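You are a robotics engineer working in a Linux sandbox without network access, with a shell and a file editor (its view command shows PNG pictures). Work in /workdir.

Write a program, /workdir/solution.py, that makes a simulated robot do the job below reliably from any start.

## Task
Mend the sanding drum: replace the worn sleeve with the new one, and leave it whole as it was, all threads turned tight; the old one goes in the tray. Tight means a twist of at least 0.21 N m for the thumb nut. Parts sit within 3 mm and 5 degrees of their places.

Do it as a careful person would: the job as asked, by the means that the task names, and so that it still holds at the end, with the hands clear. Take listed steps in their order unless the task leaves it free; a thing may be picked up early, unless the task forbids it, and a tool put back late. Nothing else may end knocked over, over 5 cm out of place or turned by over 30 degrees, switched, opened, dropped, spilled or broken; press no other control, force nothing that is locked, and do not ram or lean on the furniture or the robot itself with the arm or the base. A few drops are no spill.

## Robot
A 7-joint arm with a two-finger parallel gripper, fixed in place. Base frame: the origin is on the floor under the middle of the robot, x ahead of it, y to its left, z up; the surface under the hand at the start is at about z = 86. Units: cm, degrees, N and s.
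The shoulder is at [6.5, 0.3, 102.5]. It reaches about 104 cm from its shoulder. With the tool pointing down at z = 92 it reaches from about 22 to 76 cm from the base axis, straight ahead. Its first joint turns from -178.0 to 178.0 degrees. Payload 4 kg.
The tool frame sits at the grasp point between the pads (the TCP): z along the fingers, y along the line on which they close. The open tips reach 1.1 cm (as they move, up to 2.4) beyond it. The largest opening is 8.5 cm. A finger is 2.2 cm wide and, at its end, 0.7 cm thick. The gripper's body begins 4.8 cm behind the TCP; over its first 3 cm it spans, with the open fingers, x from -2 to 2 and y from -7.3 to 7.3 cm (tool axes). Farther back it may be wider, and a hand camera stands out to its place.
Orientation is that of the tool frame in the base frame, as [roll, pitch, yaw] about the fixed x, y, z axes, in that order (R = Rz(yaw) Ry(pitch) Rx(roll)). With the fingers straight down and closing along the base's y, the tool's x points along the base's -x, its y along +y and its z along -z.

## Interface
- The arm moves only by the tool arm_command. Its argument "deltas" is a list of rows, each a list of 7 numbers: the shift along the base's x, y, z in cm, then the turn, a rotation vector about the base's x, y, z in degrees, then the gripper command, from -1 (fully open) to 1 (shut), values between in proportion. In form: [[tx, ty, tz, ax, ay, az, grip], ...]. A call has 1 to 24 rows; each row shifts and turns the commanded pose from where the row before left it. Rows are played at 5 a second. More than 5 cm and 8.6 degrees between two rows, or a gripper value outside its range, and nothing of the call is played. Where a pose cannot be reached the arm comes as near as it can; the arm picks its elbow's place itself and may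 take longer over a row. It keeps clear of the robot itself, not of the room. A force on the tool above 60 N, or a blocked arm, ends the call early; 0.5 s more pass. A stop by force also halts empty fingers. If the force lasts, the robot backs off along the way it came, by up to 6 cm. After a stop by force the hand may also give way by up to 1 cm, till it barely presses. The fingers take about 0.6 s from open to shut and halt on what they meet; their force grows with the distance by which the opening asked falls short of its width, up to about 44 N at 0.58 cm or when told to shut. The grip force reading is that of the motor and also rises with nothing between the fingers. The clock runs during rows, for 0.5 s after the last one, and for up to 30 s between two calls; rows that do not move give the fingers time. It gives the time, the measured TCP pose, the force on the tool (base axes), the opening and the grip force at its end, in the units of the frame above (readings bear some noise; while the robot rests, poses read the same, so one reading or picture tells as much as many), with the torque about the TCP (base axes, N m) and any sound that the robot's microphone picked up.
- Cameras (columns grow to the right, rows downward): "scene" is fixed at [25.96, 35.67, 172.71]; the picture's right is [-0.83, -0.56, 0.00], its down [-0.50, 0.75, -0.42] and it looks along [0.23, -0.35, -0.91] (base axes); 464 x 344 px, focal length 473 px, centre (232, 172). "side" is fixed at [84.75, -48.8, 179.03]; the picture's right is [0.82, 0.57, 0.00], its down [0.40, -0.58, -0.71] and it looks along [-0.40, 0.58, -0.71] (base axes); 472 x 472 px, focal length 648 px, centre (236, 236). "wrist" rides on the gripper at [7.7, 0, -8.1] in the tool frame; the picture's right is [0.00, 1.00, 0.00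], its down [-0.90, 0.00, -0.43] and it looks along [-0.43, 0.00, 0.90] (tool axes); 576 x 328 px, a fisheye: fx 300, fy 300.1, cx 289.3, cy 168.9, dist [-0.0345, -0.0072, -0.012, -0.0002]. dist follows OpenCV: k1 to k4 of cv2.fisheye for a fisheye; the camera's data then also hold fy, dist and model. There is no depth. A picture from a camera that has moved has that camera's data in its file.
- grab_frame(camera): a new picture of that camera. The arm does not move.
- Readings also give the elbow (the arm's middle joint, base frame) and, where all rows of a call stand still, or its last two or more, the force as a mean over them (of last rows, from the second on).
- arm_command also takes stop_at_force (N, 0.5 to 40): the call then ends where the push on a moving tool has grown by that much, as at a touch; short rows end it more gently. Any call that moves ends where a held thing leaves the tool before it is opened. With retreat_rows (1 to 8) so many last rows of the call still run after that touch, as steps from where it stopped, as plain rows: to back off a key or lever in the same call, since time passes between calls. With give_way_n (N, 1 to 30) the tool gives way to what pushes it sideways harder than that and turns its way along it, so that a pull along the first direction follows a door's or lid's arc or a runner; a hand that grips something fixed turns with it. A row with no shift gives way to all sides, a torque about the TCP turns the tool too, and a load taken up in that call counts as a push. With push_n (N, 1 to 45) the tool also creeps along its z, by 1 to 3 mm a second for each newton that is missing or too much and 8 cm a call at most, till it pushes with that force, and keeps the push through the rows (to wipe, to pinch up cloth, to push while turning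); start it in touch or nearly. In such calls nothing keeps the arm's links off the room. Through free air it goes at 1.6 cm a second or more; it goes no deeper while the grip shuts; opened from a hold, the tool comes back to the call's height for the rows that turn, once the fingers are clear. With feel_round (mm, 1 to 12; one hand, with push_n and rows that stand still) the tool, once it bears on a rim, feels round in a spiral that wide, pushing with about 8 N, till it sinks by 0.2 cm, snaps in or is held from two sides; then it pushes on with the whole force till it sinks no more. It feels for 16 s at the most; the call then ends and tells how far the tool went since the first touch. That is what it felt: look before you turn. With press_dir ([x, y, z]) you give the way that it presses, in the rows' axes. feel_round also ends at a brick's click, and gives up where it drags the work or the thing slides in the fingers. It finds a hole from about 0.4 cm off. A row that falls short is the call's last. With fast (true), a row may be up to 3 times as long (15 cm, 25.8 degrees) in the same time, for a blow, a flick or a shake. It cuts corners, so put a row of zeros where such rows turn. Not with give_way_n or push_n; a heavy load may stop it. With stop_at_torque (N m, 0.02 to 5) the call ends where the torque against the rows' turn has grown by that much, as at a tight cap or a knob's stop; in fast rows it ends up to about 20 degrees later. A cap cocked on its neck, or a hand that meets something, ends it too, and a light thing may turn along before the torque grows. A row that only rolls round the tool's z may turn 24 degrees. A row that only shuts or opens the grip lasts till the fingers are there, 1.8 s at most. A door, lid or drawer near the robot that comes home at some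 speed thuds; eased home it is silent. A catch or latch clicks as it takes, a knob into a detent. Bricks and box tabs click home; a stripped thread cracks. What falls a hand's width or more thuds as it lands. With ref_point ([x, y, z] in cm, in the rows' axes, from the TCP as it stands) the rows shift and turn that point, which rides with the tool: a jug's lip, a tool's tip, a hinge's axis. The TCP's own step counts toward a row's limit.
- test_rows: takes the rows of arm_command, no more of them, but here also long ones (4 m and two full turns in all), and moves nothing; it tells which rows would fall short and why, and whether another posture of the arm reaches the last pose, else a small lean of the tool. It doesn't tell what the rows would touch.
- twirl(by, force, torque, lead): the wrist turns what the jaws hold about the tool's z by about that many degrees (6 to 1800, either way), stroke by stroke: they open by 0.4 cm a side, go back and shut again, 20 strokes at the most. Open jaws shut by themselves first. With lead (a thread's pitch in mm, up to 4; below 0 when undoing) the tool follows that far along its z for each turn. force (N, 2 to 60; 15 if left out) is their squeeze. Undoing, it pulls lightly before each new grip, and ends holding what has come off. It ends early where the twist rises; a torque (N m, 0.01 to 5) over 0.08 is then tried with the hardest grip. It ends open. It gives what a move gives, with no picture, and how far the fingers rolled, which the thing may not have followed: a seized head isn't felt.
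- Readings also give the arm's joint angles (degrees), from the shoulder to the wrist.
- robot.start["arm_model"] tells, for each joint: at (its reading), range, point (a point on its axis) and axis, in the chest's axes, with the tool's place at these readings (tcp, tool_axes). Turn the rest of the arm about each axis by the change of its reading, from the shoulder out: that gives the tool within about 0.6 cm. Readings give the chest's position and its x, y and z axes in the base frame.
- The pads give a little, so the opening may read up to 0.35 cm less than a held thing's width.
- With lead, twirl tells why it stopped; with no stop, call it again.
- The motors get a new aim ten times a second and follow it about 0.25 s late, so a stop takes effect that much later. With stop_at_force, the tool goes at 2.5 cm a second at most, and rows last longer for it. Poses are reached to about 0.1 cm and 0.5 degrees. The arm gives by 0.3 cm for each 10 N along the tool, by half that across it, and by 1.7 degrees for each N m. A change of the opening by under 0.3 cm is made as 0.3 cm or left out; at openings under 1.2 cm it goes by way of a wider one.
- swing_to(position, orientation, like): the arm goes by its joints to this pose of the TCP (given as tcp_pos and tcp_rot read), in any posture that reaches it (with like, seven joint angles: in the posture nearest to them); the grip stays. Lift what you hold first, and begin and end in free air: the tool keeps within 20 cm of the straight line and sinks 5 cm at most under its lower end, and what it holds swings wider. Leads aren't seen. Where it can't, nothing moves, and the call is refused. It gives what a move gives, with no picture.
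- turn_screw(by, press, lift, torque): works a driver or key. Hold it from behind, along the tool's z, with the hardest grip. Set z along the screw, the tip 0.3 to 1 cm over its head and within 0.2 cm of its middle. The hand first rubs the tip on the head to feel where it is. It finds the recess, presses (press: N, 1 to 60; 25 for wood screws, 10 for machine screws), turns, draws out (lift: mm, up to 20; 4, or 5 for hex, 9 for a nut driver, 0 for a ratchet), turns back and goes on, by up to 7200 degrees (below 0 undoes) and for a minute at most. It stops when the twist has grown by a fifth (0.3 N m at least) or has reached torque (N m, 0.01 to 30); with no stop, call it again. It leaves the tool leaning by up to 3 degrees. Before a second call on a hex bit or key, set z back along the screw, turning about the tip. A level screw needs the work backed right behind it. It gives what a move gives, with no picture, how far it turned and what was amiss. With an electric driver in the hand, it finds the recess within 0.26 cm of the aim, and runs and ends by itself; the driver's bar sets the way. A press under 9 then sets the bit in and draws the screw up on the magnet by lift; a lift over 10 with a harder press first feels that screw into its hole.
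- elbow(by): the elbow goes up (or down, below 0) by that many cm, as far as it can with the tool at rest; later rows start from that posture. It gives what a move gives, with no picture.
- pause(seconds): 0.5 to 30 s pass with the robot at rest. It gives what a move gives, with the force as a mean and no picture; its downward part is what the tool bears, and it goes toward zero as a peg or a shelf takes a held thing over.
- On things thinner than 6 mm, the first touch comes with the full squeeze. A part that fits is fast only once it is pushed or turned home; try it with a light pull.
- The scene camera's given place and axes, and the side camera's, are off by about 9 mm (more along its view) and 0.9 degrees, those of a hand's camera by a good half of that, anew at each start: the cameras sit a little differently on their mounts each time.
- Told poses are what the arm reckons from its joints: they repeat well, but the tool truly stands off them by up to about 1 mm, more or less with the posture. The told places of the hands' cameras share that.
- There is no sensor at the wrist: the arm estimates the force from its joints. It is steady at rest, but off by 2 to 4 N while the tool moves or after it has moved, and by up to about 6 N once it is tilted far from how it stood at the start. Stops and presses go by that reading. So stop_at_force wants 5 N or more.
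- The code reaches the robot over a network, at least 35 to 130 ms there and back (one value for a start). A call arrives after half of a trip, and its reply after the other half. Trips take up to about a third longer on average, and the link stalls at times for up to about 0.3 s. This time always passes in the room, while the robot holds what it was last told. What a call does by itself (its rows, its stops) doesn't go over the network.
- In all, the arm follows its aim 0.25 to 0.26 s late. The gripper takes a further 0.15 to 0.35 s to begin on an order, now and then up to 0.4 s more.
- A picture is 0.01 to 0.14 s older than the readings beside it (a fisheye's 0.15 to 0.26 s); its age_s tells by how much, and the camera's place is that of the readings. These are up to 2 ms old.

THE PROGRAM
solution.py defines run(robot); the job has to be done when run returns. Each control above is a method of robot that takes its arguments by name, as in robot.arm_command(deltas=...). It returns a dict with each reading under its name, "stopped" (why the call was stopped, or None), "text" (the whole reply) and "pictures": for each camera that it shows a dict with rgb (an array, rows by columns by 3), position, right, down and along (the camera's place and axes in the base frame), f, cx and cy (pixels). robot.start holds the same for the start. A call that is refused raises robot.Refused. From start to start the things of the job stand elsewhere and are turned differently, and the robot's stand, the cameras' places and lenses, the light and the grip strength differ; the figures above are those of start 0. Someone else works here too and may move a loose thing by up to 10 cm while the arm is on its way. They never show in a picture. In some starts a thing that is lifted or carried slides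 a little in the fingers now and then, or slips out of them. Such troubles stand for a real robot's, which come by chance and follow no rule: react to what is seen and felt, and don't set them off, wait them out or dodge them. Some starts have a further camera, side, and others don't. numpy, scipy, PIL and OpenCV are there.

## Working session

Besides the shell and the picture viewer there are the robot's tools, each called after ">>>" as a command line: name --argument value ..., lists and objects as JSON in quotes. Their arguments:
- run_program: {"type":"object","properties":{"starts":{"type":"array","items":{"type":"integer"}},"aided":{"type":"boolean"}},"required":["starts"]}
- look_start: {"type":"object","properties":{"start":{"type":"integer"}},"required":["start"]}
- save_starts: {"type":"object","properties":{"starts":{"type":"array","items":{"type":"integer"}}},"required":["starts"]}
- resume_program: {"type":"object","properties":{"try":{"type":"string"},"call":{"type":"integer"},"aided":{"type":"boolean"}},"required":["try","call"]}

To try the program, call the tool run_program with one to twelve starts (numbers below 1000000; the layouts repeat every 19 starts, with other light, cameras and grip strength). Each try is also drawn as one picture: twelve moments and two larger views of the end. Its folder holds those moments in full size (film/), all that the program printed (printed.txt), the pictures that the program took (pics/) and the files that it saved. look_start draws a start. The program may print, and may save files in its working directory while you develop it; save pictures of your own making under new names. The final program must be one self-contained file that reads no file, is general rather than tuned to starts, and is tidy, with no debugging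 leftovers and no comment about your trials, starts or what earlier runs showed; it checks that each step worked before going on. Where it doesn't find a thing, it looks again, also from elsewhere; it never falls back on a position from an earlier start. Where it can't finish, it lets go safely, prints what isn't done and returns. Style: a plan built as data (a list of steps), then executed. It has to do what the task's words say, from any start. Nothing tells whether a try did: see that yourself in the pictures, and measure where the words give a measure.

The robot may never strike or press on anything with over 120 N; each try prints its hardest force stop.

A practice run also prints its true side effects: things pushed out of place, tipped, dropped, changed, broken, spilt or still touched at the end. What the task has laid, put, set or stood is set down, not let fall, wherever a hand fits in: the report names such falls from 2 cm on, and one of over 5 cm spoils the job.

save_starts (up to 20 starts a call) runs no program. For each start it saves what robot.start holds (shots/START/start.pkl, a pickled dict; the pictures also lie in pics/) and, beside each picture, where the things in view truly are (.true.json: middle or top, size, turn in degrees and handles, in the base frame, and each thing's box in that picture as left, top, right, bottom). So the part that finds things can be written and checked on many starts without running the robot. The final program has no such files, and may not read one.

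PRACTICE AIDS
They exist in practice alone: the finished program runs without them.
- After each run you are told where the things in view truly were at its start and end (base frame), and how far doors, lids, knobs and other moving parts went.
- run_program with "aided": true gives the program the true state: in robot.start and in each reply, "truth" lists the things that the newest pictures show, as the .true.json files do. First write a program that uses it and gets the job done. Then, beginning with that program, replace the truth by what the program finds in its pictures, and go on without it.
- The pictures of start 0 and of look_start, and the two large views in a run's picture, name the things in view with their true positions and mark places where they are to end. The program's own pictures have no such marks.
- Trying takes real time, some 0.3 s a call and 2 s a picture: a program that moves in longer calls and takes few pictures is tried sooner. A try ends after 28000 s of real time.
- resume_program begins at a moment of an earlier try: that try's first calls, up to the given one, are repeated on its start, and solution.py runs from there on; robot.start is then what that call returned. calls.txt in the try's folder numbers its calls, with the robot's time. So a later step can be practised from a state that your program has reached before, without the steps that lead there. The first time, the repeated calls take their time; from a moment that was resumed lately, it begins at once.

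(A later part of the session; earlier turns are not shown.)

```bash
cd /workdir && ls && wc -l src/* dev/hooks.py && cat build.sh && cat src/a_parts.py src/b_vision.py
```

```text
build.sh
dev
pics
runs
shots
solution.py
src
start0
   83 src/a_parts.py
  301 src/b_vision.py
  153 src/c_arm.py
  487 src/d_job.py
   41 dev/hooks.py
 1065 total
#!/bin/bash
cd /workdir
if [ "$1" = final ]; then cat src/[a-d]_*.py | grep -v '^\s*log(' > solution.py
else cat src/[a-d]_*.py dev/hooks.py $1 > solution.py; fi
python3 -c "import ast;ast.parse(open('solution.py').read())"
"""Mend the sanding drum: swap its worn sleeve for the new one and put it together again.

The job is the list PLAN at the end of this file. Every step looks with the hand camera, acts,
and checks its result. Lengths are in cm, angles in degrees, forces in N, twists in N m.
"""
from dataclasses import dataclass

import cv2
import numpy as np
from scipy import ndimage
from scipy.optimize import least_squares
from scipy.spatial.transform import Rotation

# ------------------------------------------------------------------------------------ the things

UP = np.array([0.0, 0.0, 1.0])
BENCH = 86.0
SPINDLE_TOP = BENCH + 12.45
DRUM_TOP = BENCH + 9.0
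TRAY_SIDE, TRAY_RIM, TRAY_FLOOR = 10.5, BENCH + 2.5, BENCH + 0.4
THREAD_PITCH_MM = 1.25
TIGHT = 0.21


@dataclass(frozen=True)
class Part:
    """A turned part: a stack of cylinders with a bore through it."""
    name: str
    tiers: tuple    # (radius, from, to) of each cylinder, measured from the foot
    bore: float     # radius of the hole
    colour: str
    seat: float     # height of the foot when the part is in place on the drum
    tips: float     # how far above the foot the fingertips end in a grip
    squeeze: float  # how much narrower than the part the fingers are told to close

    @property
    def height(self):
        return self.tiers[-1][2]

    @property
    def radius(self):
        return self.tiers[0][0]

    @property
    def width(self):
        """The diameter by which it is gripped."""
        return 2 * self.tiers[-1][0]


NUT = Part("thumb nut", ((1.57, 0.0, 1.9),), 0.42, "brass", BENCH + 11.4, 0.3, 1.0)
COLLAR = Part("blue collar", ((1.1, 0.0, 1.1),), 0.43, "blue", BENCH + 10.3, 0.2, 1.0)
PLATE = Part("pressure plate", ((2.8, 0.0, 0.4), (1.4, 0.4, 1.3)), 0.43, "steel", BENCH + 9.0, 0.6, 1.0)
WORN = Part("worn sleeve", ((2.73, 0.0, 5.0),), 2.5, "brown", BENCH + 4.0, 3.1, 0.45)
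NEW = Part("new sleeve", ((2.73, 0.0, 5.0),), 2.5, "red", BENCH + 4.0, 3.1, 0.45)


@dataclass
class Pose:
    """Where a part is: the middle of its foot, and the direction from foot to top."""
    foot: np.ndarray
    axis: np.ndarray

    @property
    def tilt(self):
        return np.degrees(np.arccos(np.clip(self.axis[2], -1, 1)))


def upright(xy, z):
    return Pose(np.array([xy[0], xy[1], z], float), UP)


def unit(v):
    return v / (np.linalg.norm(v, axis=-1, keepdims=True) + 1e-12)


def bearing(degrees):
    return np.array([np.cos(np.radians(degrees)), np.sin(np.radians(degrees)), 0.0])


class Trouble(Exception):
    """An attempt at a step did not work out."""


# ---------------------------------------------------------------------------------------- seeing

# Ranges of hue, saturation and log brightness, each taken against the grey of the bench.
COLOURS = {
    "red": ((-20, 32), (0.25, 9), (-9, 9)),
    "brass": ((57, 115), (0.1, 9), (-9, 9)),
    "yellow": ((66, 100), (0.27, 9), (-1.2, 9)),
    "blue": ((200, 270), (0.14, 9), (-9, 9)),
    "brown": ((30, 90), (0.08, 0.6), (-9, -0.45)),
    "steel": ((-60, 300), (0, 0.22), (-1.3, 9)),
}


class View:
    """One picture of the hand's fisheye camera; `mount` corrects its told place and axes."""

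    def __init__(self, picture, mount):
        self.picture = picture
        self.rgb = picture["rgb"].astype(np.float32)
        self.focal = np.array([picture["f"], picture.get("fy", picture["f"])])
        self.middle = np.array([picture["cx"], picture["cy"]])
        self.lens = [*np.asarray(picture["dist"])[::-1], 1.0]
        self.remount(mount)
        smooth = cv2.GaussianBlur(self.rgb, (0, 0), 0.8)
        self.log = np.log(smooth + 8)
        dx, dy = (cv2.Sobel(self.log, cv2.CV_32F, *d, scale=1 / 8) for d in ((1, 0), (0, 1)))
        self.slope = np.sqrt((dx * dx + dy * dy).mean(2))
        twice = ((dx + 1j * dy) ** 2).mean(2) / (self.slope ** 2 + 0.012 ** 2)
        self.grain = np.dstack([twice.real, twice.imag]).astype(np.float32)
        tint = self.log[..., [0, 2]] - self.log[..., [1]]
        grey = (np.linalg.norm(tint, axis=2) < 0.3) & (smooth.min(2) > 90)
        if grey.sum() < 500:
            grey = smooth.min(2) >= np.median(smooth.min(2))
        self.tint = tint - np.median(tint[grey], axis=0)
        self.light = self.log[..., 1] - np.median(self.log[..., 1][grey])

    def remount(self, mount):
        told = np.column_stack([self.picture[k] for k in ("right", "down", "along")])
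        self.eye = np.asarray(self.picture["position"]) + told @ mount[:3]
        self.axes = told @ Rotation.from_rotvec(mount[3:], degrees=True).as_matrix()

    def project(self, points):
        q = (points - self.eye) @ self.axes
        off = np.hypot(q[..., 0], q[..., 1]) + 1e-9
        angle = np.minimum(np.arctan2(off, q[..., 2]), 1.25)
        bent = angle * np.polyval(self.lens, angle * angle)
        return q[..., :2] * (bent / off)[..., None] * self.focal + self.middle

    def ground(self, pixels, z):
        """Where the rays of these pixels meet the level z."""
        m = (np.asarray(pixels, float) - self.middle) / self.focal
        angles = np.linspace(0, 1.25, 500)
        angle = np.interp(np.linalg.norm(m, axis=-1), angles * np.polyval(self.lens, angles ** 2), angles)
        ray = np.concatenate([unit(m) * np.sin(angle)[..., None], np.cos(angle)[..., None]], -1) @ self.axes.T
        return self.eye + ray * ((z - self.eye[2]) / np.minimum(ray[..., 2], -0.05))[..., None]

    def inside(self, pixels):
        size = np.array(self.rgb.shape[1::-1])
        lit = np.linalg.norm((pixels - self.middle) / self.focal, axis=-1) < 0.92
        return lit & np.all((pixels > 2) & (pixels < size - 3), axis=-1)

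    def read(self, image, pixels, smooth=cv2.INTER_LINEAR):
        """The image's values at these pixels, zero outside it."""
        flat = pixels.reshape(-1, 2).astype(np.float32)
        rows = np.resize(flat, (len(flat) // 1000 + 1, 1000, 2))
        values = cv2.remap(image.astype(np.float32), rows, None, smooth)
        return values.reshape(-1, *image.shape[2:])[:len(flat)].reshape(pixels.shape[:-1] + image.shape[2:])

    def shows(self, colour):
        """Which pixels have this colour, with the light's cast taken out."""
        red, blue = self.tint[..., 0], self.tint[..., 1]
        hue = (np.degrees(np.arctan2(-blue, red)) + 60) % 360 - 60
        measures = hue, np.hypot(red, blue), self.light
        return np.all([(m >= low) & (m <= high) for m, (low, high) in zip(measures, COLOURS[colour])], axis=0)


def circle(pose, radius, level, count):
    """Points round a part's axis, with the outward direction at each."""
    first = unit(np.cross(pose.axis, [0.0, 1.0, 0.0] if abs(pose.axis[2]) > 0.5 else UP))
    turn = np.linspace(0, 2 * np.pi, count, endpoint=False)[:, None]
    out = np.cos(turn) * first + np.sin(turn) * np.cross(pose.axis, first)
    return pose.foot + level * pose.axis + radius * out, out


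def hidden(part, pose, points, eye):
    """Which points the part itself hides from the eye."""
    path = points[:, None] - pose.foot + np.linspace(0.08, 7, 70)[:, None] * unit(eye - points)[:, None]
    level = path @ pose.axis
    off = np.linalg.norm(path - level[..., None] * pose.axis, axis=2)
    return np.any([(off < r - 0.02) & (off > part.bore + 0.02) & (level > low + 0.02) & (level < high - 0.02)
                   for r, low, high in part.tiers], axis=(0, 2))


def outline(part, pose, eye):
    """The part's edges as seen from the eye: points, and the direction of the edge at each."""
    facing = (eye - pose.foot) @ pose.axis > part.height / 2
    rims = [(r, level) for r, low, high in part.tiers for level in (low, high)]
    points, along = [], []
    for radius, level in rims + [(part.bore, part.height if facing else 0.0)]:
        rim, out = circle(pose, radius, level, 60 if radius > 1 else 40)
        points.append(rim)
        along.append(np.cross(pose.axis, out))
    sideways = eye - pose.foot - ((eye - pose.foot) @ pose.axis) * pose.axis
    for radius, low, high in part.tiers:
        cos = radius / np.linalg.norm(sideways)
        if cos < 0.8 and high - low > 1:
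            levels = np.arange(low + 0.3, high - 0.2, 0.25)[:, None]
            for sin in np.array([-1, 1]) * np.sqrt(1 - cos * cos):
                out = cos * unit(sideways) + sin * np.cross(pose.axis, unit(sideways))
                points.append(pose.foot + radius * out + levels * pose.axis)
                along.append(np.tile(pose.axis, (len(levels), 1)))
    points, along = np.vstack(points), np.vstack(along)
    seen = ~hidden(part, pose, points, eye)
    return points[seen], along[seen]


def across(view, points, along):
    """The points' pixels, and the direction across the edge at each."""
    pixels = view.project(points)
    run = unit(view.project(points + 0.02 * along) - pixels)
    return pixels, run[..., ::-1] * [1, -1]


def edge_match(view, pixels, normals):
    """For each pixel: 1 where the picture has an edge that runs as expected, about 0 on plain ground."""
    twice = np.stack([normals[..., 0] ** 2 - normals[..., 1] ** 2, 2 * normals[..., 0] * normals[..., 1]], -1)
    return (view.read(view.grain, pixels) * twice).sum(-1)


def trace(view, points, along, reach):
    """Looks across each expected edge for the real one. Gives which were found, where, and the normals."""
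    pixels, normals = across(view, points, along)
    steps = np.arange(-reach - 1.5, reach + 1.6, 0.25)
    lines = view.read(view.rgb, pixels[:, None] + steps[:, None] * normals[:, None], cv2.INTER_CUBIC)
    rise = np.linalg.norm(ndimage.gaussian_filter1d(lines, 3, axis=1, order=1, mode="nearest"), axis=2)
    before, here, after = rise[:, :-2], rise[:, 1:-1], rise[:, 2:]
    steps = steps[1:-1]
    peaks = here * (here > before) * (here >= after) * (abs(steps) <= reach) * np.exp(-1.5 * (steps / reach) ** 2)
    best = (np.arange(len(pixels)), peaks.argmax(1))
    bend = np.minimum(before[best] - 2 * here[best] + after[best], -1e-9)
    shift = steps[best[1]] + 0.125 * (before[best] - after[best]) / bend
    found = (peaks[best] > 0.4) & view.inside(pixels)
    return found, (pixels + shift[:, None] * normals)[found], normals[found]


def fit(view, part, pose, shifts, turns=(), reaches=(4, 2.5, 1.5, 1.5)):
    """Moves the pose along `shifts` and about `turns` till the part's edges lie on the picture's."""
    shifts, turns = np.reshape(shifts, (-1, 3)), np.reshape(turns, (-1, 3))
    for reach in reaches:
        points, along = outline(part, pose, view.eye)
        found, pixels, normals = trace(view, points, along, reach)
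        if found.sum() < 15:
            break
        pivot = pose.foot + part.height * pose.axis

        def moved(x, these):
            return Rotation.from_rotvec(x[len(shifts):] @ turns).apply(these - pivot) + pivot + x[:len(shifts)] @ shifts

        def misfit(x):
            return np.append(((view.project(moved(x, points[found])) - pixels) * normals).sum(1), 0.5 * x)

        x = least_squares(misfit, np.zeros(len(shifts) + len(turns)), loss="cauchy", f_scale=reach / 4).x
        foot, top = moved(x, np.array([pose.foot, pose.foot + pose.axis]))
        pose = Pose(foot, top - foot)
    return pose


def likeness(view, part, pose, bore=True):
    """How well the picture shows the part in this pose: up to 1, and 0 if its colour is wrong."""
    points, along = outline(part, pose, view.eye)
    pixels, normals = across(view, points, along)
    if len(pixels) < 20 or view.inside(pixels).mean() < 0.8:
        return 0.0
    skin = [circle(pose, r, level, 24)[0] for r in (part.radius, part.bore) if r > 1
            for level in np.array([0.3, 0.7]) * part.tiers[0][2]]
    if part.radius - part.bore > 0.5:
        skin += [circle(pose, r, level, 24)[0] for r in (0.7, part.width / 2 - 0.25) for level in (0, part.height)]
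    skin = np.vstack(skin)
    skin = skin[~hidden(part, pose, skin, view.eye)]
    coloured = view.shows(part.colour)
    around = circle(Pose(pose.foot + pose.axis * part.height / 2, unit(view.eye - pose.foot)),
                    np.hypot(part.radius, part.height / 2) + 0.3, 0, 36)[0]
    if len(skin) < 10 or view.read(coloured, view.project(skin)).mean() < 0.55:
        return 0.0
    if part is COLLAR and view.read(coloured, view.project(around)).mean() > 0.6:
        return 0.0
    match = edge_match(view, pixels, normals)
    on_bore = np.linalg.norm(np.cross(points - pose.foot, pose.axis), axis=1) < part.bore + 0.01
    outer = match[~on_bore].mean()
    return min(outer, (outer + match[on_bore].mean()) / 2) if bore and on_bore.any() else outer


def level_grid(centre, reach, step, z):
    line = np.arange(-reach, reach + step / 2, step)
    x, y = np.meshgrid(centre[0] + line, centre[1] + line, indexing="ij")
    return np.dstack([x, y, np.full_like(x, z)])


def ring_places(view, rings, centre, reach, count=4):
    """The places near `centre` that look most like level circles (radius, z) about one upright axis."""
    step = 0.1
    total = 0
    for radius, z in rings:
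        border = round(radius / step) + 3
        grid = level_grid(centre, round(reach / step) * step + border * step, step, z)
        flat = cv2.GaussianBlur(view.read(view.log, view.project(grid)), (0, 0), 0.7)
        dx, dy = (cv2.Sobel(flat, cv2.CV_32F, *d, scale=1 / 8) for d in ((1, 0), (0, 1)))
        twice = ((dx + 1j * dy) ** 2).mean(2) / ((dx * dx + dy * dy).mean(2) + 0.015 ** 2)
        offsets = np.arange(-border, border + 1)
        spoke = offsets[None, :] + 1j * offsets[:, None]
        weight = np.exp(-0.5 * ((abs(spoke) - radius / step) / 0.8) ** 2)
        kernel = weight / weight.sum() * np.exp(2j * np.angle(spoke))
        score = cv2.filter2D(twice.real, -1, kernel.real) + cv2.filter2D(twice.imag, -1, kernel.imag)
        inner = np.s_[border:-border, border:-border]
        total = total + score[inner] * view.inside(view.project(grid[inner]))
    peaks = np.argwhere((total == ndimage.maximum_filter(total, 9)) & (total > 0.15 * len(rings)))
    return [grid[inner][i, j, :2] for i, j in sorted(peaks, key=lambda p: -total[tuple(p)])[:count]]


def spot_upright(view, part, z, centre, reach):
    """The part standing with its foot at z near `centre`, as (score, pose), or None."""
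    rings = [(part.radius, z + part.tiers[0][2]), (part.bore, z + part.height)]
    found = []
    for xy in ring_places(view, rings, centre, reach, count=6 if reach > 3 else 2):
        pose = fit(view, part, upright(xy, z), np.eye(3)[:2], reaches=(2.5, 1.5, 1.5))
        found.append((likeness(view, part, pose), pose))
    return max((f for f in found if f[0] > 0.4), key=lambda f: f[0], default=None)


def calibrate(views, poses):
    """From views of the seated nut all round: the camera's true mounting, and the drum's axis."""
    top = NUT.seat + NUT.height
    rims = []
    for view, pose in zip(views, poses):
        for index, radius in enumerate((NUT.radius, NUT.bore)):
            points, out = circle(pose, radius, NUT.height, 60)
            rims.append((view, index, trace(view, points, np.cross(UP, out), 2.5)[1]))

    def misfit(x):
        for view in views:
            view.remount(x[:6])
        gaps = [np.linalg.norm(view.ground(pixels, top)[:, :2] - x[6:8], axis=1) - x[8 + index]
                for view, index, pixels in rims]
        return np.concatenate([*gaps, 0.1 * x[:6]])

    guess = [0] * 6 + [*np.mean([pose.foot[:2] for pose in poses], axis=0), NUT.radius, NUT.bore]
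    x = least_squares(misfit, guess, loss="soft_l1", f_scale=0.03).x
    return x[:6], x[6:8], np.median(abs(misfit(x)))


def bare_bench(view, centre):
    """Which pixels show bare bench: plain grey ground that is joined to the ground round `centre`."""
    plain = (ndimage.maximum_filter(view.slope, 3) < 0.035) & (np.linalg.norm(view.tint, axis=2) < 0.17)
    plain = (plain & (view.light > -1.0)).astype(np.uint8)
    drum = np.vstack([circle(upright(centre, z), PLATE.radius + 0.4, 0, 24)[0] for z in (BENCH, DRUM_TOP + 1.5)])
    cv2.fillConvexPoly(plain, cv2.convexHull(view.project(drum).astype(np.int32)), 0)
    patches, count = ndimage.label(plain)
    ring = view.project(np.vstack([circle(upright(centre, BENCH), r, 0, 90)[0] for r in (8, 10, 12, 14)]))
    hits = view.read(patches, ring[view.inside(ring)], cv2.INTER_NEAREST).astype(int)
    keep = np.bincount(hits, minlength=count + 1) >= 12
    keep[0] = False
    return ndimage.binary_dilation(keep[patches], iterations=2)


class Relief:
    """The most that anything on the bench can be high: a ray that reaches bare bench passed through air."""
    STEP, REACH = 0.5, 42.0
    LEVELS = np.array([0, 0.8, 1.6, 2.4, 3.2, 4, 5, 6, 7, 8, 10, 12, 14, 17])

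    def __init__(self, centre):
        self.centre = np.array(centre[:2])
        self.grid = level_grid(centre, self.REACH, self.STEP, BENCH)
        self.air = np.zeros((len(self.LEVELS), *self.grid.shape[:2]), bool)

    def add(self, view):
        bare = bare_bench(view, self.centre)
        for air, level in zip(self.air, self.LEVELS):
            pixels = view.project(self.grid + level * UP)
            air |= view.inside(pixels) & (view.read(bare, pixels) > 0.99)

    def heights(self):
        """Things stand on the bench, so each ends under the lowest air above its place."""
        return BENCH + np.where(self.air.any(0), self.LEVELS[self.air.argmax(0)], self.LEVELS[-1])


def spot_tray(view, centre, reach):
    """The middle of the yellow tray near `centre`, or None."""
    step = 0.15
    grid = level_grid(centre, reach + TRAY_SIDE, step, TRAY_RIM - 0.3)
    pixels = view.project(grid)
    yellow = (view.read(view.shows("yellow"), pixels) > 0.5) & view.inside(pixels)
    patches, count = ndimage.label(ndimage.binary_opening(ndimage.binary_closing(yellow, iterations=1)))
    for label in np.flatnonzero(np.bincount(patches.ravel())[1:] * step ** 2 > 25) + 1:
        cells = np.argwhere(patches == label).astype(np.float32)
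        middle, sides, _ = cv2.minAreaRect(cells)
        filled = cv2.contourArea(cv2.convexHull(cells)) / (sides[0] * sides[1])
        if filled > 0.88 and np.all(abs(np.array(sides) * step - TRAY_SIDE - 0.3) < 1.2):
            return grid[0, 0, :2] + np.array(middle) * step
    return None
```

```bash
cd /workdir && cat src/c_arm.py dev/hooks.py
```

```text
# --------------------------------------------------------------------------------------- the arm

OPEN = 8.5
TRAVEL = SPINDLE_TOP + 6.8


def attitude(heading, lean):
    """The tool pointing down with its camera toward `heading`; `lean` swings the fingers toward that side."""
    return Rotation.from_euler("ZYX", [heading, -lean, 180], degrees=True)


def tip_reach(gap):
    """How far the fingertips stand beyond the TCP; they swing on their links as they close."""
    return np.sqrt(5.715 ** 2 - (gap / 2 - 0.55) ** 2) - 3.25


def hand_shape(gap):
    """Points on the outside of the fingers, the gripper's body and the camera, in tool axes."""
    half, tip = gap / 2, tip_reach(gap)
    quarter = [(1.1, half, tip), (1.1, half + 0.7, tip), (0, half + 0.7, tip), (1.1, half + 1.5, tip - 2),
               (1.6, half + 2.7, tip - 4), (0, half + 2.7, tip - 4), (2, max(5.5, half + 3.1), -4.8),
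               (2, 3.5, -4.8), (2, 0, -4.8), (4, 3.5, -7.8), (4.5, 0, -7.8)]
    camera = [(x, y, -6.3) for x in (6, 8, 10) for y in (-2, 0, 2)]
    return np.array([(sx * x, sy * y, z) for x, y, z in quarter for sx in (-1, 1) for sy in (-1, 1)] + camera)


class Arm:
    """Moves to absolute poses, and keeps the newest reading."""

    def __init__(self, robot):
        self.robot = robot
        self.mount = np.zeros(6)
        self.asked_gap = OPEN
        self.took(robot.start)
        model, chest = robot.start["arm_model"], np.array(robot.start["chest position"])
        joints = np.array(model["point"])
        self.shoulder = chest + [*joints[0, :2], joints[1, 2]]
        self.upper, self.fore = np.linalg.norm(joints[[3, 5]] - joints[[1, 3]], axis=1)
        self.hand = np.linalg.norm(model["tcp"] - joints[5])

    def took(self, reply):
        self.reply = reply
        self.place = np.array(reply["tcp_pos"], float)
        self.turn = Rotation.from_euler("xyz", reply["tcp_rot"], degrees=True)
        self.gap = reply["finger_gap"]
        self.aim = self.place, self.turn
        yaw, pitch, _ = self.turn.as_euler("ZYX", degrees=True)
        joints = reply["joint angles"]
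        wound = np.degrees(np.arctan2(self.place[1], self.place[0])) + joints[6]
        self.heading, self.lean = wound + (yaw - wound + 180) % 360 - 180, -pitch
        return reply

    def azimuth(self, place):
        return np.degrees(np.arctan2(place[1] - self.shoulder[1], place[0] - self.shoulder[0]))

    def reaches(self, place, heading, lean):
        """Whether the arm, elbow up, gets to this pose with some room left in its joints."""
        fingers = attitude(heading, lean).apply(UP)
        wrist = place - self.hand * fingers - self.shoulder
        span = np.linalg.norm(wrist)
        if not 0.45 < span / (self.upper + self.fore) < 0.985:
            return False
        dip = np.arccos((self.fore ** 2 + span ** 2 - self.upper ** 2) / (2 * self.fore * span))
        rise = np.arcsin(wrist[2] / span) - dip
        forearm = np.cos(rise) * unit(wrist * [1, 1, 0]) + np.sin(rise) * UP
        return forearm @ fingers > np.cos(np.radians(110))

    def play(self, rows, **options):
        """Plays rows of (shift, turn) with the present grip; gives why it stopped, or None."""
        grip = float(np.clip(1 - 2 * self.asked_gap / OPEN, -1, 1))
        for first in range(0, len(rows), 24):
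            deltas = [[*map(float, row), grip] for row in rows[first:first + 24]]
            if self.took(self.robot.arm_command(deltas=deltas, **options))["stopped"]:
                break
        return self.reply["stopped"]

    def move(self, place=None, heading=None, lean=None, pace=3.0, rest=2, **options):
        """Goes in a straight line, `pace` cm a row, then rests. Gives why it stopped, or None."""
        start, turn = self.aim
        place = start if place is None else np.asarray(place, float)
        begin = np.array([self.heading, self.lean])
        end = np.array([self.heading if heading is None else heading, self.lean if lean is None else lean])
        count = int(np.ceil(max(np.linalg.norm(place - start) / pace, np.linalg.norm(end - begin) / 6, 1)))
        if heading is None and lean is None:
            turns = [turn] * (count + 1)
        else:
            turns = [turn] + [attitude(*a) for a in np.linspace(begin, end, count + 1)[1:]]
        rows = [[*(place - start) / count, *(b * a.inv()).as_rotvec(degrees=True)] for a, b in zip(turns, turns[1:])]
        stopped = self.play(rows + [[0] * 6] * rest, **options)
        if not stopped and np.linalg.norm(self.place - place) < 0.5:
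            self.aim = place, turns[-1]
        return stopped

    def go(self, place=None, heading=None, lean=None, pace=3.0):
        """A move through free air, which has to arrive."""
        goal = self.aim[0] if place is None else place
        stopped = self.move(place, heading, lean, pace)
        if stopped or np.linalg.norm(self.place - goal) > 0.6:
            raise Trouble(f"the arm did not arrive ({stopped or 'out of reach'})")

    def go_exactly(self, place, heading, lean):
        """The joints stick on small shifts, so the last stretch is repeated from above till it ends on the spot."""
        self.go(place, heading, lean, pace=1.5)
        wanted = attitude(heading, lean)
        for _ in range(6):
            miss, askew = self.place - place, self.turn * wanted.inv()
            if np.linalg.norm(miss[:2]) < 0.045 and np.degrees(askew.magnitude()) < 0.5:
                return
            back = [*(-0.7 * miss * [1, 1, 0] + 0.5 * UP), *-0.7 * askew.as_rotvec(degrees=True)]
            if self.play([back, [0] * 6, [0, 0, -0.25, 0, 0, 0], [0, 0, -0.25, 0, 0, 0], [0] * 6]):
                raise Trouble(f"the arm did not arrive ({self.reply['stopped']})")
            self.aim = np.asarray(place, float), wanted

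    def lower(self, z, force=8, pace=0.5):
        """Straight down to z, or till something bears. Gives whether something did."""
        goal = np.array([*self.aim[0][:2], z])
        touched_at = None
        while self.move(goal, pace=pace, rest=1, stop_at_force=force):
            if "force" not in self.reply["stopped"]:
                raise Trouble(f"the arm did not arrive ({self.reply['stopped']})")
            if touched_at is not None and touched_at - self.place[2] < 0.2:
                return True
            touched_at, pace = self.place[2], min(pace, 0.2)
        return False

    def rise(self, z, pace=2.0):
        if self.place[2] < z - 0.2:
            self.go([*self.aim[0][:2], z], pace=pace)

    def fingers(self, gap):
        aim = self.aim
        self.asked_gap = gap
        if not self.play([[0] * 6] * 3):
            self.aim = aim

    def twirl(self, degrees, twist):
        lead = float(np.copysign(THREAD_PITCH_MM, degrees))
        self.took(self.robot.twirl(by=degrees, force=30, torque=twist, lead=lead))
        self.asked_gap = self.gap if self.gap > NUT.width + 0.4 else NUT.width - NUT.squeeze
        return self.reply["stopped"] or ""

    def swing(self, place, heading, lean):
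        """Goes there by the joints, into the posture with the elbow up and the wrist unwound."""
        azimuth = self.azimuth(place)
        self.took(self.robot.swing_to(
            position=[float(v) for v in place],
            orientation=[float(v) for v in attitude(heading, lean).as_euler("xyz", degrees=True)],
            like=[float(azimuth), 20, 0, 70, 0, 70, float(heading - azimuth)]))

    def look(self):
        return View(self.robot.grab_frame(camera="wrist")["pictures"]["wrist"], self.mount)




# ---- development only
import builtins, traceback
np.set_printoptions(suppress=True, precision=2, linewidth=200)
_f = None
def log(*a):
    global _f
    if _f is None: _f = open("log.txt", "w")
    builtins.print(*[round(float(x), 2) if isinstance(x, (float, np.floating)) else x for x in a], file=_f, flush=True)
def print(*a):
    log("PRINT", *a); builtins.print(*[str(x)[:150] for x in a])
class _Proxy:
    def __init__(s, r): s.r = r; s.start = r.start; s.Refused = r.Refused; s.n = 0
    def __getattr__(s, name):
        def call(**kw):
            s.n += 1
            rep = getattr(s.r, name)(**kw)
            if name == "grab_frame":
                T = [f"{t['name'][:3]} {t['centre']} {t['tilt']}" for t in rep.get("truth") or [] if t["name"] in [p.name for p in (NUT, COLLAR, PLATE, WORN, NEW)]]
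                log(f"  #{s.n} pic", *T)
            elif "tcp_pos" in rep:
                extra = rep["text"].split("chest axes")[1].split("\n", 1)[1:] or [""]
                log(f"  #{s.n}", name[:5], {k: v for k, v in kw.items() if k not in ("deltas", "like", "position", "orientation")} or "", "t", rep["t"], rep["tcp_pos"], rep["tcp_rot"], "F", rep["wrist_force"], "Tz", rep["ft_torque"][2], "gap", rep["finger_gap"], rep["gripper_force"], "j3/7", rep["joint angles"][2], rep["joint angles"][6], extra[0].replace("\n", " | ").replace("the force on the tool changed by as much as was asked; the commanded pose now lies on the row's line, as far along as the tool got", "FORCE")[:260])
            return rep
        return call
def _trace(name):
    f = getattr(Job, name)
    def g(self, *a, **k):
        log(">", name, *[getattr(x, "name", "") for x in a])
        r = f(self, *a, **k)
        if name == "find_drum": log("mount", self.arm.mount.round(4).tolist(), "axis", self.axis.round(3).tolist())
        return r
    setattr(Job, name, g); return f, g
_m = dict(_trace(n) for n, v in list(vars(Job).items()) if callable(v) and n in ("find_drum", "survey", "set_aside", "put_in_tray", "put_on", "screw_on", "tighten", "inspect", "search", "pick_up", "pull_off", "unscrew", "set_down", "thread_on", "stand_up", "turn_over", "give_up"))
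PLAN = [(a, _m.get(s, s), p) for a, s, p in PLAN]
_run = run
def run(robot):
    try: _run(_Proxy(robot))
    except Exception:
        log(traceback.format_exc()); raise
```

```bash
cd /workdir && cat src/d_job.py
```

```text
# --------------------------------------------------------------------------------------- the job

class Job:
    """What is known about the bench, and the steps that the plan is made of."""

    def __init__(self, robot):
        self.arm = Arm(robot)
        self.axis = None     # of the drum, as (x, y)
        self.relief = None
        self.tray = None
        self.poses = {}      # where each part that is not in the hand was last seen
        self.held = None
        self.in_hand = None  # the held part's pose in tool axes

    # -- getting about

    def travel(self, place, heading, lean):
        """Up, across above everything, and down to `place` if that is lower."""
        arm = self.arm
        arm.rise(TRAVEL)
        arm.go([*place[:2], max(place[2], TRAVEL)], heading, lean)
        if place[2] < TRAVEL - 0.2 and arm.lower(place[2], force=12):
            raise Trouble("something is in the way")

    def over_drum(self, z=TRAVEL):
        self.travel([*self.axis, z], self.arm.azimuth(self.axis), 0)

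    def vantage(self, xy, height=38.0):
        """A pose from which the camera looks straight down on xy, or as near to that as the arm gets."""
        arm = self.arm
        heading = arm.azimuth(xy)
        place = np.array([*xy, BENCH + height - 10.6]) - 3.5 * bearing(heading)
        toward = 1 if np.linalg.norm((place - arm.shoulder)[:2]) < 50 else -1
        for _ in range(50):
            if arm.reaches(place, heading, 25):
                break
            place = place + toward * bearing(heading)
        return place, heading, 25

    def overview(self, xy, height=38.0):
        self.travel(*self.vantage(xy, height))
        return self.arm.look()

    def sweep(self):
        """Places to look down on that cover the bench before the arm, from the middle outward."""
        fan = [(52, 15), (42, 15), (62, 15), (55, 40), (55, -10), (42, 45), (42, -20), (66, 35), (66, -10),
               (55, 70), (55, -45)]
        return [(self.arm.shoulder + radius * bearing(azimuth))[:2] for radius, azimuth in fan]

    def on_drum(self, pose):
        return np.linalg.norm(pose.foot[:2] - self.axis) < 0.6 and pose.foot[2] > BENCH + 3.5

    def heights(self, without=None):
        """A map of how high things stand, with the known ones entered as they are."""
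        heights = self.relief.heights()

        def within(xy, radius):
            return np.linalg.norm(self.relief.grid[..., :2] - xy[:2], axis=2) < radius

        loose = {part: pose for part, pose in self.poses.items() if not self.on_drum(pose)}
        heights[within(self.axis, 7.5) & (heights > BENCH + 2.6)] = BENCH + 2.6
        for part, pose in loose.items():
            heights[within(pose.foot, part.radius + 0.8)] = BENCH
        if self.tray is not None:
            heights[within(self.tray, 0.75 * TRAY_SIDE) & (heights > BENCH)] = TRAY_RIM
            heights[within(self.tray, 0.55 * TRAY_SIDE)] = TRAY_RIM
        for part, pose in loose.items():
            if part is not without:
                middle = pose.foot + pose.axis * part.height / 2
                heights[within(middle, part.radius + 0.3)] = 2 * middle[2] - BENCH
        heights[within(self.axis, PLATE.radius + 0.2)] = DRUM_TOP + 1.3
        heights[within(self.axis, NUT.radius + 0.2)] = NUT.seat + NUT.height
        return heights

    def room(self, heights, points):
        """The least height of these points above anything that stands on the bench."""
        cells = np.round((points[:, :2] - self.relief.grid[0, 0, :2]) / Relief.STEP).astype(int)
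        under = heights[tuple(np.clip(cells, 0, len(heights) - 1).T)]
        return np.min(np.where(under > BENCH, points[:, 2] - under, 9))

    def best_grip(self, part, foot, leans=(0, 8, 16, 24, 32)):
        """The tool's place, heading and lean for gripping the part that leave the most room round the hand."""
        arm = self.arm
        near = self.heights(without=part)
        wide = ndimage.maximum_filter(near, 5)
        shape = hand_shape(part.width + 1.6)
        options = []
        for heading in arm.azimuth(foot) + np.arange(-150, 151, 15):
            for lean in leans:
                turn = attitude(heading, lean)
                tips = foot + (part.tips + 1.1 * abs(np.sin(np.radians(lean)))) * UP
                place = tips - tip_reach(part.width) * turn.apply(UP)
                if arm.reaches(place, heading, lean) and arm.reaches([*place[:2], TRAVEL], heading, lean):
                    points = place + turn.apply(shape)
                    score = (4 * min(self.room(near, points), 0.4) + 0.5 * np.clip(self.room(wide, points), -2, 0.4)
                             - 0.04 * abs(lean) - 0.002 * abs(heading - arm.azimuth(foot)))
                    options.append((score, place, heading, lean))
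        if not options:
            raise Trouble(f"the {part.name} is out of reach")
        return max(options, key=lambda option: option[0])[1:]

    # -- finding things

    def find_drum(self):
        """Finds the thumb nut, then views it all round to fix both the drum's axis and the camera's mounting."""
        arm = self.arm
        arm.swing(*self.vantage(self.sweep()[0]))
        arm.fingers(OPEN)
        for xy in self.sweep():
            far = self.overview(xy)
            seen = spot_upright(far, NUT, NUT.seat, xy, 26)
            if seen:
                above = self.overview(seen[1].foot[:2])
                seen = spot_upright(above, NUT, NUT.seat, seen[1].foot, 4)
            if seen and seen[0] > 0.55:
                break
        else:
            raise Trouble("the drum is not in sight")
        guess = seen[1].foot
        heading = arm.azimuth(guess)
        views, poses = [], []
        for turn, clear, aside in [(0, 6.5, 0), (-90, 6.5, 0), (-90, 3.8, 0), (0, 3.8, -4), (0, 3.8, 4),
                                   (90, 3.8, 0), (90, 6.5, 0), (0, 3.8, 0)]:
            arm.go(guess + (NUT.height + clear) * UP + aside * bearing(heading + 90), heading + turn, 0)
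            view = arm.look()
            seen = spot_upright(view, NUT, NUT.seat, guess, 2.5)
            if seen:
                views.append(view)
                poses.append(seen[1])
        if len(views) < 6:
            raise Trouble("the thumb nut was not made out from close by")
        mount, axis, misfit = calibrate(views, poses)
        if misfit > 0.04:
            raise Trouble("the views of the thumb nut do not agree")
        arm.mount, self.axis, self.relief = mount, axis, Relief(axis)
        for view in [far, above, *views]:
            view.remount(mount)
            self.relief.add(view)
        self.poses = {part: upright(axis, part.seat) for part in (NUT, COLLAR, PLATE, WORN)}

    def survey(self):
        """Finds the tray and the new sleeve, and learns what stands round the drum."""
        sideways = bearing(self.arm.azimuth(self.axis) + 90)[:2]
        for index, xy in enumerate([self.axis - 13 * sideways, self.axis + 15 * sideways, *self.sweep()]):
            view = self.overview(xy)
            self.relief.add(view)
            tray, sleeve = spot_tray(view, xy, 26), spot_upright(view, NEW, BENCH, xy, 28)
            if tray is not None:
                self.tray = tray
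            if sleeve:
                self.poses[NEW] = sleeve[1]
            if index and self.tray is not None and NEW in self.poses:
                return
        raise Trouble("the tray or the new sleeve is not in sight")

    def floor_at(self, xy):
        in_tray = self.tray is not None and np.linalg.norm(xy[:2] - self.tray) < TRAY_SIDE / 2
        return TRAY_FLOOR if in_tray else BENCH

    def seated(self, view, part):
        """The part's pose if this view shows it on the drum, at any height; else None."""
        poses = [upright(self.axis, z) for z in np.arange(part.seat - 0.4, SPINDLE_TOP, 0.1)]
        scores = [likeness(view, part, pose, bore=False) for pose in poses]
        pose = fit(view, part, poses[np.argmax(scores)], [UP], reaches=(1.5, 1.5))
        return pose if max(scores) > 0.4 else None

    def close_look(self, part, guess):
        """Goes to where the part would be gripped from, and gives its pose if it is seen there."""
        place, heading, lean = self.best_grip(part, guess.foot)
        self.travel(place + 6 * UP, heading, lean)
        view = self.arm.look()
        for reach in (1.5, 12):
            seen = spot_upright(view, part, guess.foot[2], guess.foot, reach)
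            if seen and seen[0] > 0.45:
                return seen[1]
        return None

    def search(self, part):
        """Looks for a loose part where it was last seen, then all round. Ends with the hand above it."""
        last = self.poses[part]
        self.arm.fingers(part.width + 1.6)

        def guesses():
            if not self.on_drum(last):
                yield last
            for xy in [last.foot[:2], *self.sweep()]:
                self.arm.rise(TRAVEL)
                seen = spot_upright(self.overview(xy, 32), part, BENCH, xy, 22)
                if seen:
                    yield seen[1]

        for guess in guesses():
            for _ in range(3):
                self.poses[part] = guess
                pose = self.close_look(part, guess)
                if pose is None:
                    break
                self.poses[part] = pose
                if np.linalg.norm(pose.foot - guess.foot) < 1:
                    return pose
                guess = pose
        self.poses[part] = last
        raise Trouble(f"the {part.name} is not in sight")

    # -- holding things

    def carried(self):
        """The held part's pose as it was last measured in the hand."""
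        arm = self.arm
        return Pose(arm.place + arm.turn.apply(self.in_hand.foot), arm.turn.apply(self.in_hand.axis))

    def carry(self, pose):
        back = self.arm.turn.inv()
        self.in_hand = Pose(back.apply(pose.foot - self.arm.place), back.apply(pose.axis))

    def close_on(self, part, pose):
        """Grips the part, which the fingers stand round, and notes how it sits between them."""
        arm = self.arm
        arm.fingers(part.width - part.squeeze)
        if abs(arm.gap - part.width) > 0.3 or arm.reply["gripper_force"] < 5:
            arm.fingers(part.width + 1.6)
            raise Trouble(f"the fingers did not close on the {part.name}")
        sideways = unit(arm.turn.apply([0, 1, 0]) * [1, 1, 0])
        pose = Pose(pose.foot - ((pose.foot - arm.place) @ sideways) * sideways, pose.axis)
        self.held = part
        self.poses.pop(part, None)
        self.carry(fit(arm.look(), part, pose, np.eye(3)[:2]))

    def check_hold(self):
        """Measures the held part anew, since it may have slid, and gives its pose."""
        arm, part, pose = self.arm, self.held, self.carried()
        if abs(arm.gap - part.width) < 0.3:
            view = arm.look()
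            ahead, sideways, down = arm.turn.as_matrix().T
            starts = [Pose(pose.foot + drop * down + shift * ahead, pose.axis)
                      for drop in np.arange(-0.4, 2, 0.2) for shift in (-0.4, -0.2, 0, 0.2, 0.4)]
            best = max(starts, key=lambda start: likeness(view, part, start))
            fits = [fit(view, part, start, np.eye(3), [sideways]) for start in (pose, best)]
            score, found = max(((likeness(view, part, f), f) for f in fits), key=lambda f: f[0])
            log("hold", part.name, round(score, 2), "was", likeness(view, part, pose), "moved", arm.turn.inv().apply(found.foot - pose.foot), "tilt", found.tilt, "foot", found.foot)
            if score > 0.3:
                self.carry(found)
                return found
        self.poses[part] = upright(pose.foot, BENCH)
        self.held = None
        raise Trouble(f"the {part.name} has slipped out of the fingers")

    def let_go(self):
        part, pose = self.held, self.carried()
        self.arm.fingers(part.width + 1.6)
        self.poses[part], self.held = pose, None

    def unscrew(self):
        arm = self.arm
        self.over_drum()
        arm.fingers(NUT.width + 1.6)
        pose = self.seated(arm.look(), NUT)
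        if pose is None:
            self.poses[NUT] = upright(self.axis, BENCH)
            raise Trouble("the thumb nut is not on the drum")
        self.reach_round(NUT, pose)
        offset = pose.foot[2] - arm.place[2]
        for _ in range(8):
            why = arm.twirl(-900, 1.0)
            if "come off" in why:
                self.held = NUT
                self.poses.pop(NUT)
                self.in_hand = Pose(np.array([0, 0, -offset]), -UP)
                arm.rise(arm.place[2] + 2, pace=0.5)
                return
            if why:
                break
        raise Trouble(f"the thumb nut does not come off ({why})")

    def reach_round(self, part, pose):
        """Brings the open fingers down round a part that is on the drum."""
        arm = self.arm
        z = pose.foot[2] + part.tips + tip_reach(part.width)
        above = pose.foot[2] + part.height + tip_reach(part.width) + 0.5
        arm.go_exactly([*self.axis, max(above, SPINDLE_TOP + 2.8)], arm.azimuth(self.axis), 0)
        if arm.lower(z, pace=0.4):
            raise Trouble(f"the fingers do not get round the {part.name}")

    def pull_off(self, part):
        """Draws a part up off the spindle, with a little turning where it drags."""
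        arm = self.arm
        self.over_drum()
        arm.fingers(part.width + 1.6)
        pose = self.seated(arm.look(), part)
        if pose is None:
            self.poses[part] = upright(self.axis, BENCH)
            raise Trouble(f"the {part.name} is not on the drum")
        self.reach_round(part, pose)
        self.close_on(part, pose)
        free = arm.place[2] + SPINDLE_TOP + 0.8 - pose.foot[2]
        heading = arm.heading
        for turn in (0, 12, -12, 12, -12, 12):
            if not arm.move([*arm.aim[0][:2], free], heading + turn, 0, pace=0.4, stop_at_force=20):
                return
            if "force" not in arm.reply["stopped"]:
                break
        self.let_go()
        raise Trouble(f"the {part.name} did not come off the spindle")

    def pick_up(self, part):
        arm = self.arm
        pose = self.search(part)
        place, heading, lean = self.best_grip(part, pose.foot)
        if abs(heading - arm.heading) > 5 or abs(lean - arm.lean) > 3:
            self.travel(place + 6 * UP, heading, lean)
        arm.go(place + (part.height - part.tips + 1) * UP, heading, lean, pace=1.5)
        if arm.lower(place[2], pace=0.4):
            raise Trouble(f"the fingers do not get round the {part.name}")
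        seen = spot_upright(arm.look(), part, pose.foot[2], pose.foot, 1.0)
        if not seen or np.linalg.norm(seen[1].foot - pose.foot) > 0.4:
            raise Trouble(f"the {part.name} is no longer where it was")
        self.close_on(part, seen[1])
        arm.rise(arm.place[2] + 1.5, pace=0.7)

    def take(self, part):
        """Gets the part into the hand, from wherever it is."""
        if self.held is not part:
            if not self.on_drum(self.poses[part]):
                self.pick_up(part)
            elif part is NUT:
                self.unscrew()
            else:
                self.pull_off(part)
        self.check_hold()

    # -- putting things down

    def free_place(self, part, view):
        """A bare stretch of bench near the drum with room for the part and the hand."""
        grid = self.relief.grid
        pixels = view.project(grid)
        bare = view.inside(pixels) & (view.read(bare_bench(view, self.axis), pixels) > 0.5)
        margin = ndimage.distance_transform_edt(bare & (self.heights() <= BENCH)) * Relief.STEP - part.radius
        to_drum = np.linalg.norm(grid[..., :2] - self.axis, axis=2)
        to_arm = np.linalg.norm(grid[..., :2] - self.arm.shoulder[:2], axis=2)
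        score = np.minimum(margin, 4.5) - 0.12 * abs(to_drum - 12) - 0.25 * np.maximum(abs(to_arm - 50) - 9, 0)
        score[(margin < 1.5) | (to_drum < 9) | (to_drum > 24)] = -np.inf
        if not np.isfinite(score.max()):
            raise Trouble("there is no free place on the bench")
        return grid[np.unravel_index(score.argmax(), score.shape)]

    def set_down(self, foot, check=None):
        """Stands the held part at `foot`, by touch."""
        arm, part = self.arm, self.held
        lean = arm.lean + self.pitch(self.carried())
        _, heading, lean = self.best_grip(part, foot, leans=(lean,))
        hang = attitude(heading, lean).apply(self.in_hand.foot)
        self.travel(foot - hang + 4 * UP, heading, lean)
        pose = self.check_hold()
        if check:
            check()
        arm.go(arm.aim[0] + foot + 1.0 * UP - pose.foot, heading, lean + self.pitch(pose), pace=1.0)
        touched = arm.lower(arm.place[2] + foot[2] - 0.7 - self.carried().foot[2], force=6, pace=0.25)
        if not touched or self.carried().foot[2] > foot[2] + 0.6:
            raise Trouble(f"the {part.name} did not come to rest")
        self.let_go()
        arm.rise(arm.place[2] + 6, pace=1.0)
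        seen = spot_upright(arm.look(), part, foot[2], foot, 2.5)
        if not seen:
            raise Trouble(f"the {part.name} is not where it was put")
        self.poses[part] = seen[1]

    def pitch(self, pose):
        """By how much the hand has to lean for the held part to stand upright."""
        return np.degrees(np.arctan2(pose.axis @ bearing(self.arm.heading), pose.axis[2]))

    def set_aside(self, part):
        if self.held is None:
            place = self.free_place(part, self.overview(self.axis - 2 * bearing(self.arm.azimuth(self.axis))[:2]))
        else:
            place = self.free_place(part, self.overview(self.axis))
        self.take(part)
        self.set_down(place)

    def find_tray(self):
        for xy in [self.tray, *self.sweep()]:
            tray = spot_tray(self.overview(xy), xy, 24)
            if tray is not None:
                self.tray = tray
                return
        raise Trouble("the tray is not in sight")

    def put_in_tray(self, part):
        self.find_tray()
        self.take(part)
        self.set_down(np.array([*self.tray, TRAY_FLOOR]))
        self.find_tray()
        if np.linalg.norm(self.poses[part].foot[:2] - self.tray) > TRAY_SIDE / 2 - part.radius + 0.5:
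            raise Trouble(f"the {part.name} is not in the tray")

    # -- putting it together

    def thread_on(self, part):
        """Lowers the held part onto the spindle till it bears, and gives the height of its foot."""
        arm = self.arm
        heading = arm.azimuth(self.axis)
        mouth = DRUM_TOP if part.bore > 1 else SPINDLE_TOP
        self.travel([*self.axis, TRAVEL], heading, arm.lean)
        for _ in range(3):
            pose = self.check_hold()
            pitch = self.pitch(pose)
            lean = round(arm.lean) if abs(pitch) < 2 else arm.lean + pitch
            place = np.array([*self.axis, mouth + 0.7]) - attitude(heading, lean).apply(self.in_hand.foot)
            if np.linalg.norm((place - arm.place) * [1, 1, 0.2]) < 0.07 and abs(pitch) < 2:
                break
            arm.go([*place[:2], arm.aim[0][2]], heading, lean)
            arm.go_exactly(place, heading, lean)
        hang = self.carried().foot[2] - arm.place[2]
        arm.lower(part.seat - 0.4 - hang, force=7, pace=0.25)
        log("threaded", part.name, arm.place[2] + hang)
        if arm.place[2] + hang > mouth - 0.18:
            arm.play([[0] * 6] * 3, push_n=8, feel_round=4)
            log("felt", arm.reply["text"].split("chest axes")[1])
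            if part is not NUT:
                arm.lower(part.seat - 0.4 - hang, force=7, pace=0.25)
        if arm.place[2] + hang > mouth - 0.18:
            arm.rise(mouth + 1.5 - hang, pace=0.5)
            raise Trouble(f"the {part.name} does not go onto the spindle")
        return arm.place[2] + hang

    def put_on(self, part):
        arm = self.arm
        self.take(part)
        self.thread_on(part)
        self.let_go()
        self.poses[part] = upright(self.axis, part.seat)
        self.over_drum()
        pose = self.seated(arm.look(), part)
        log("seated", part.name, pose and pose.foot[2] - part.seat)
        if pose is None or abs(pose.foot[2] - part.seat) > 0.25:
            raise Trouble(f"the {part.name} is not seated")

    def screw_on(self, part):
        arm = self.arm
        self.take(part)
        self.thread_on(part)
        self.poses[part], self.held = upright(self.axis, part.seat), None
        for _ in range(8):
            why = arm.twirl(900, 0.35)
            if why:
                break
        arm.rise(TRAVEL)
        self.over_drum()
        pose = self.seated(arm.look(), part)
        log("seated", part.name, pose and pose.foot[2] - part.seat, why)
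        if "torque" not in why or pose is None or abs(pose.foot[2] - part.seat) > 0.2:
            raise Trouble(f"the {part.name} is not screwed home")

    def stand_clear(self):
        self.overview(self.axis)


# The plan: what each step is to bring about, the method that does it, and the part it is done to.
PLAN = [
    ("find the drum", Job.find_drum, ()),
    ("find the tray and the new sleeve", Job.survey, ()),
    ("take off the thumb nut", Job.set_aside, (NUT,)),
    ("take off the blue collar", Job.set_aside, (COLLAR,)),
    ("take off the pressure plate", Job.set_aside, (PLATE,)),
    ("put the worn sleeve in the tray", Job.put_in_tray, (WORN,)),
    ("put on the new sleeve", Job.put_on, (NEW,)),
    ("put back the pressure plate", Job.put_on, (PLATE,)),
    ("put back the blue collar", Job.put_on, (COLLAR,)),
    ("screw the thumb nut tight", Job.screw_on, (NUT,)),
    ("stand clear", Job.stand_clear, ()),
]
ATTEMPTS = 4


def run(robot):
    job = Job(robot)
    for index, (aim, step, parts) in enumerate(PLAN):
        for _ in range(ATTEMPTS):
            try:
                step(job, *parts)
                break
            except (Trouble, robot.Refused) as trouble:
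                print(f"{aim}: {trouble}")
        else:
            print("Not done: " + "; ".join(later for later, _, _ in PLAN[index:]))
            return
    print("The drum is mended.")
```

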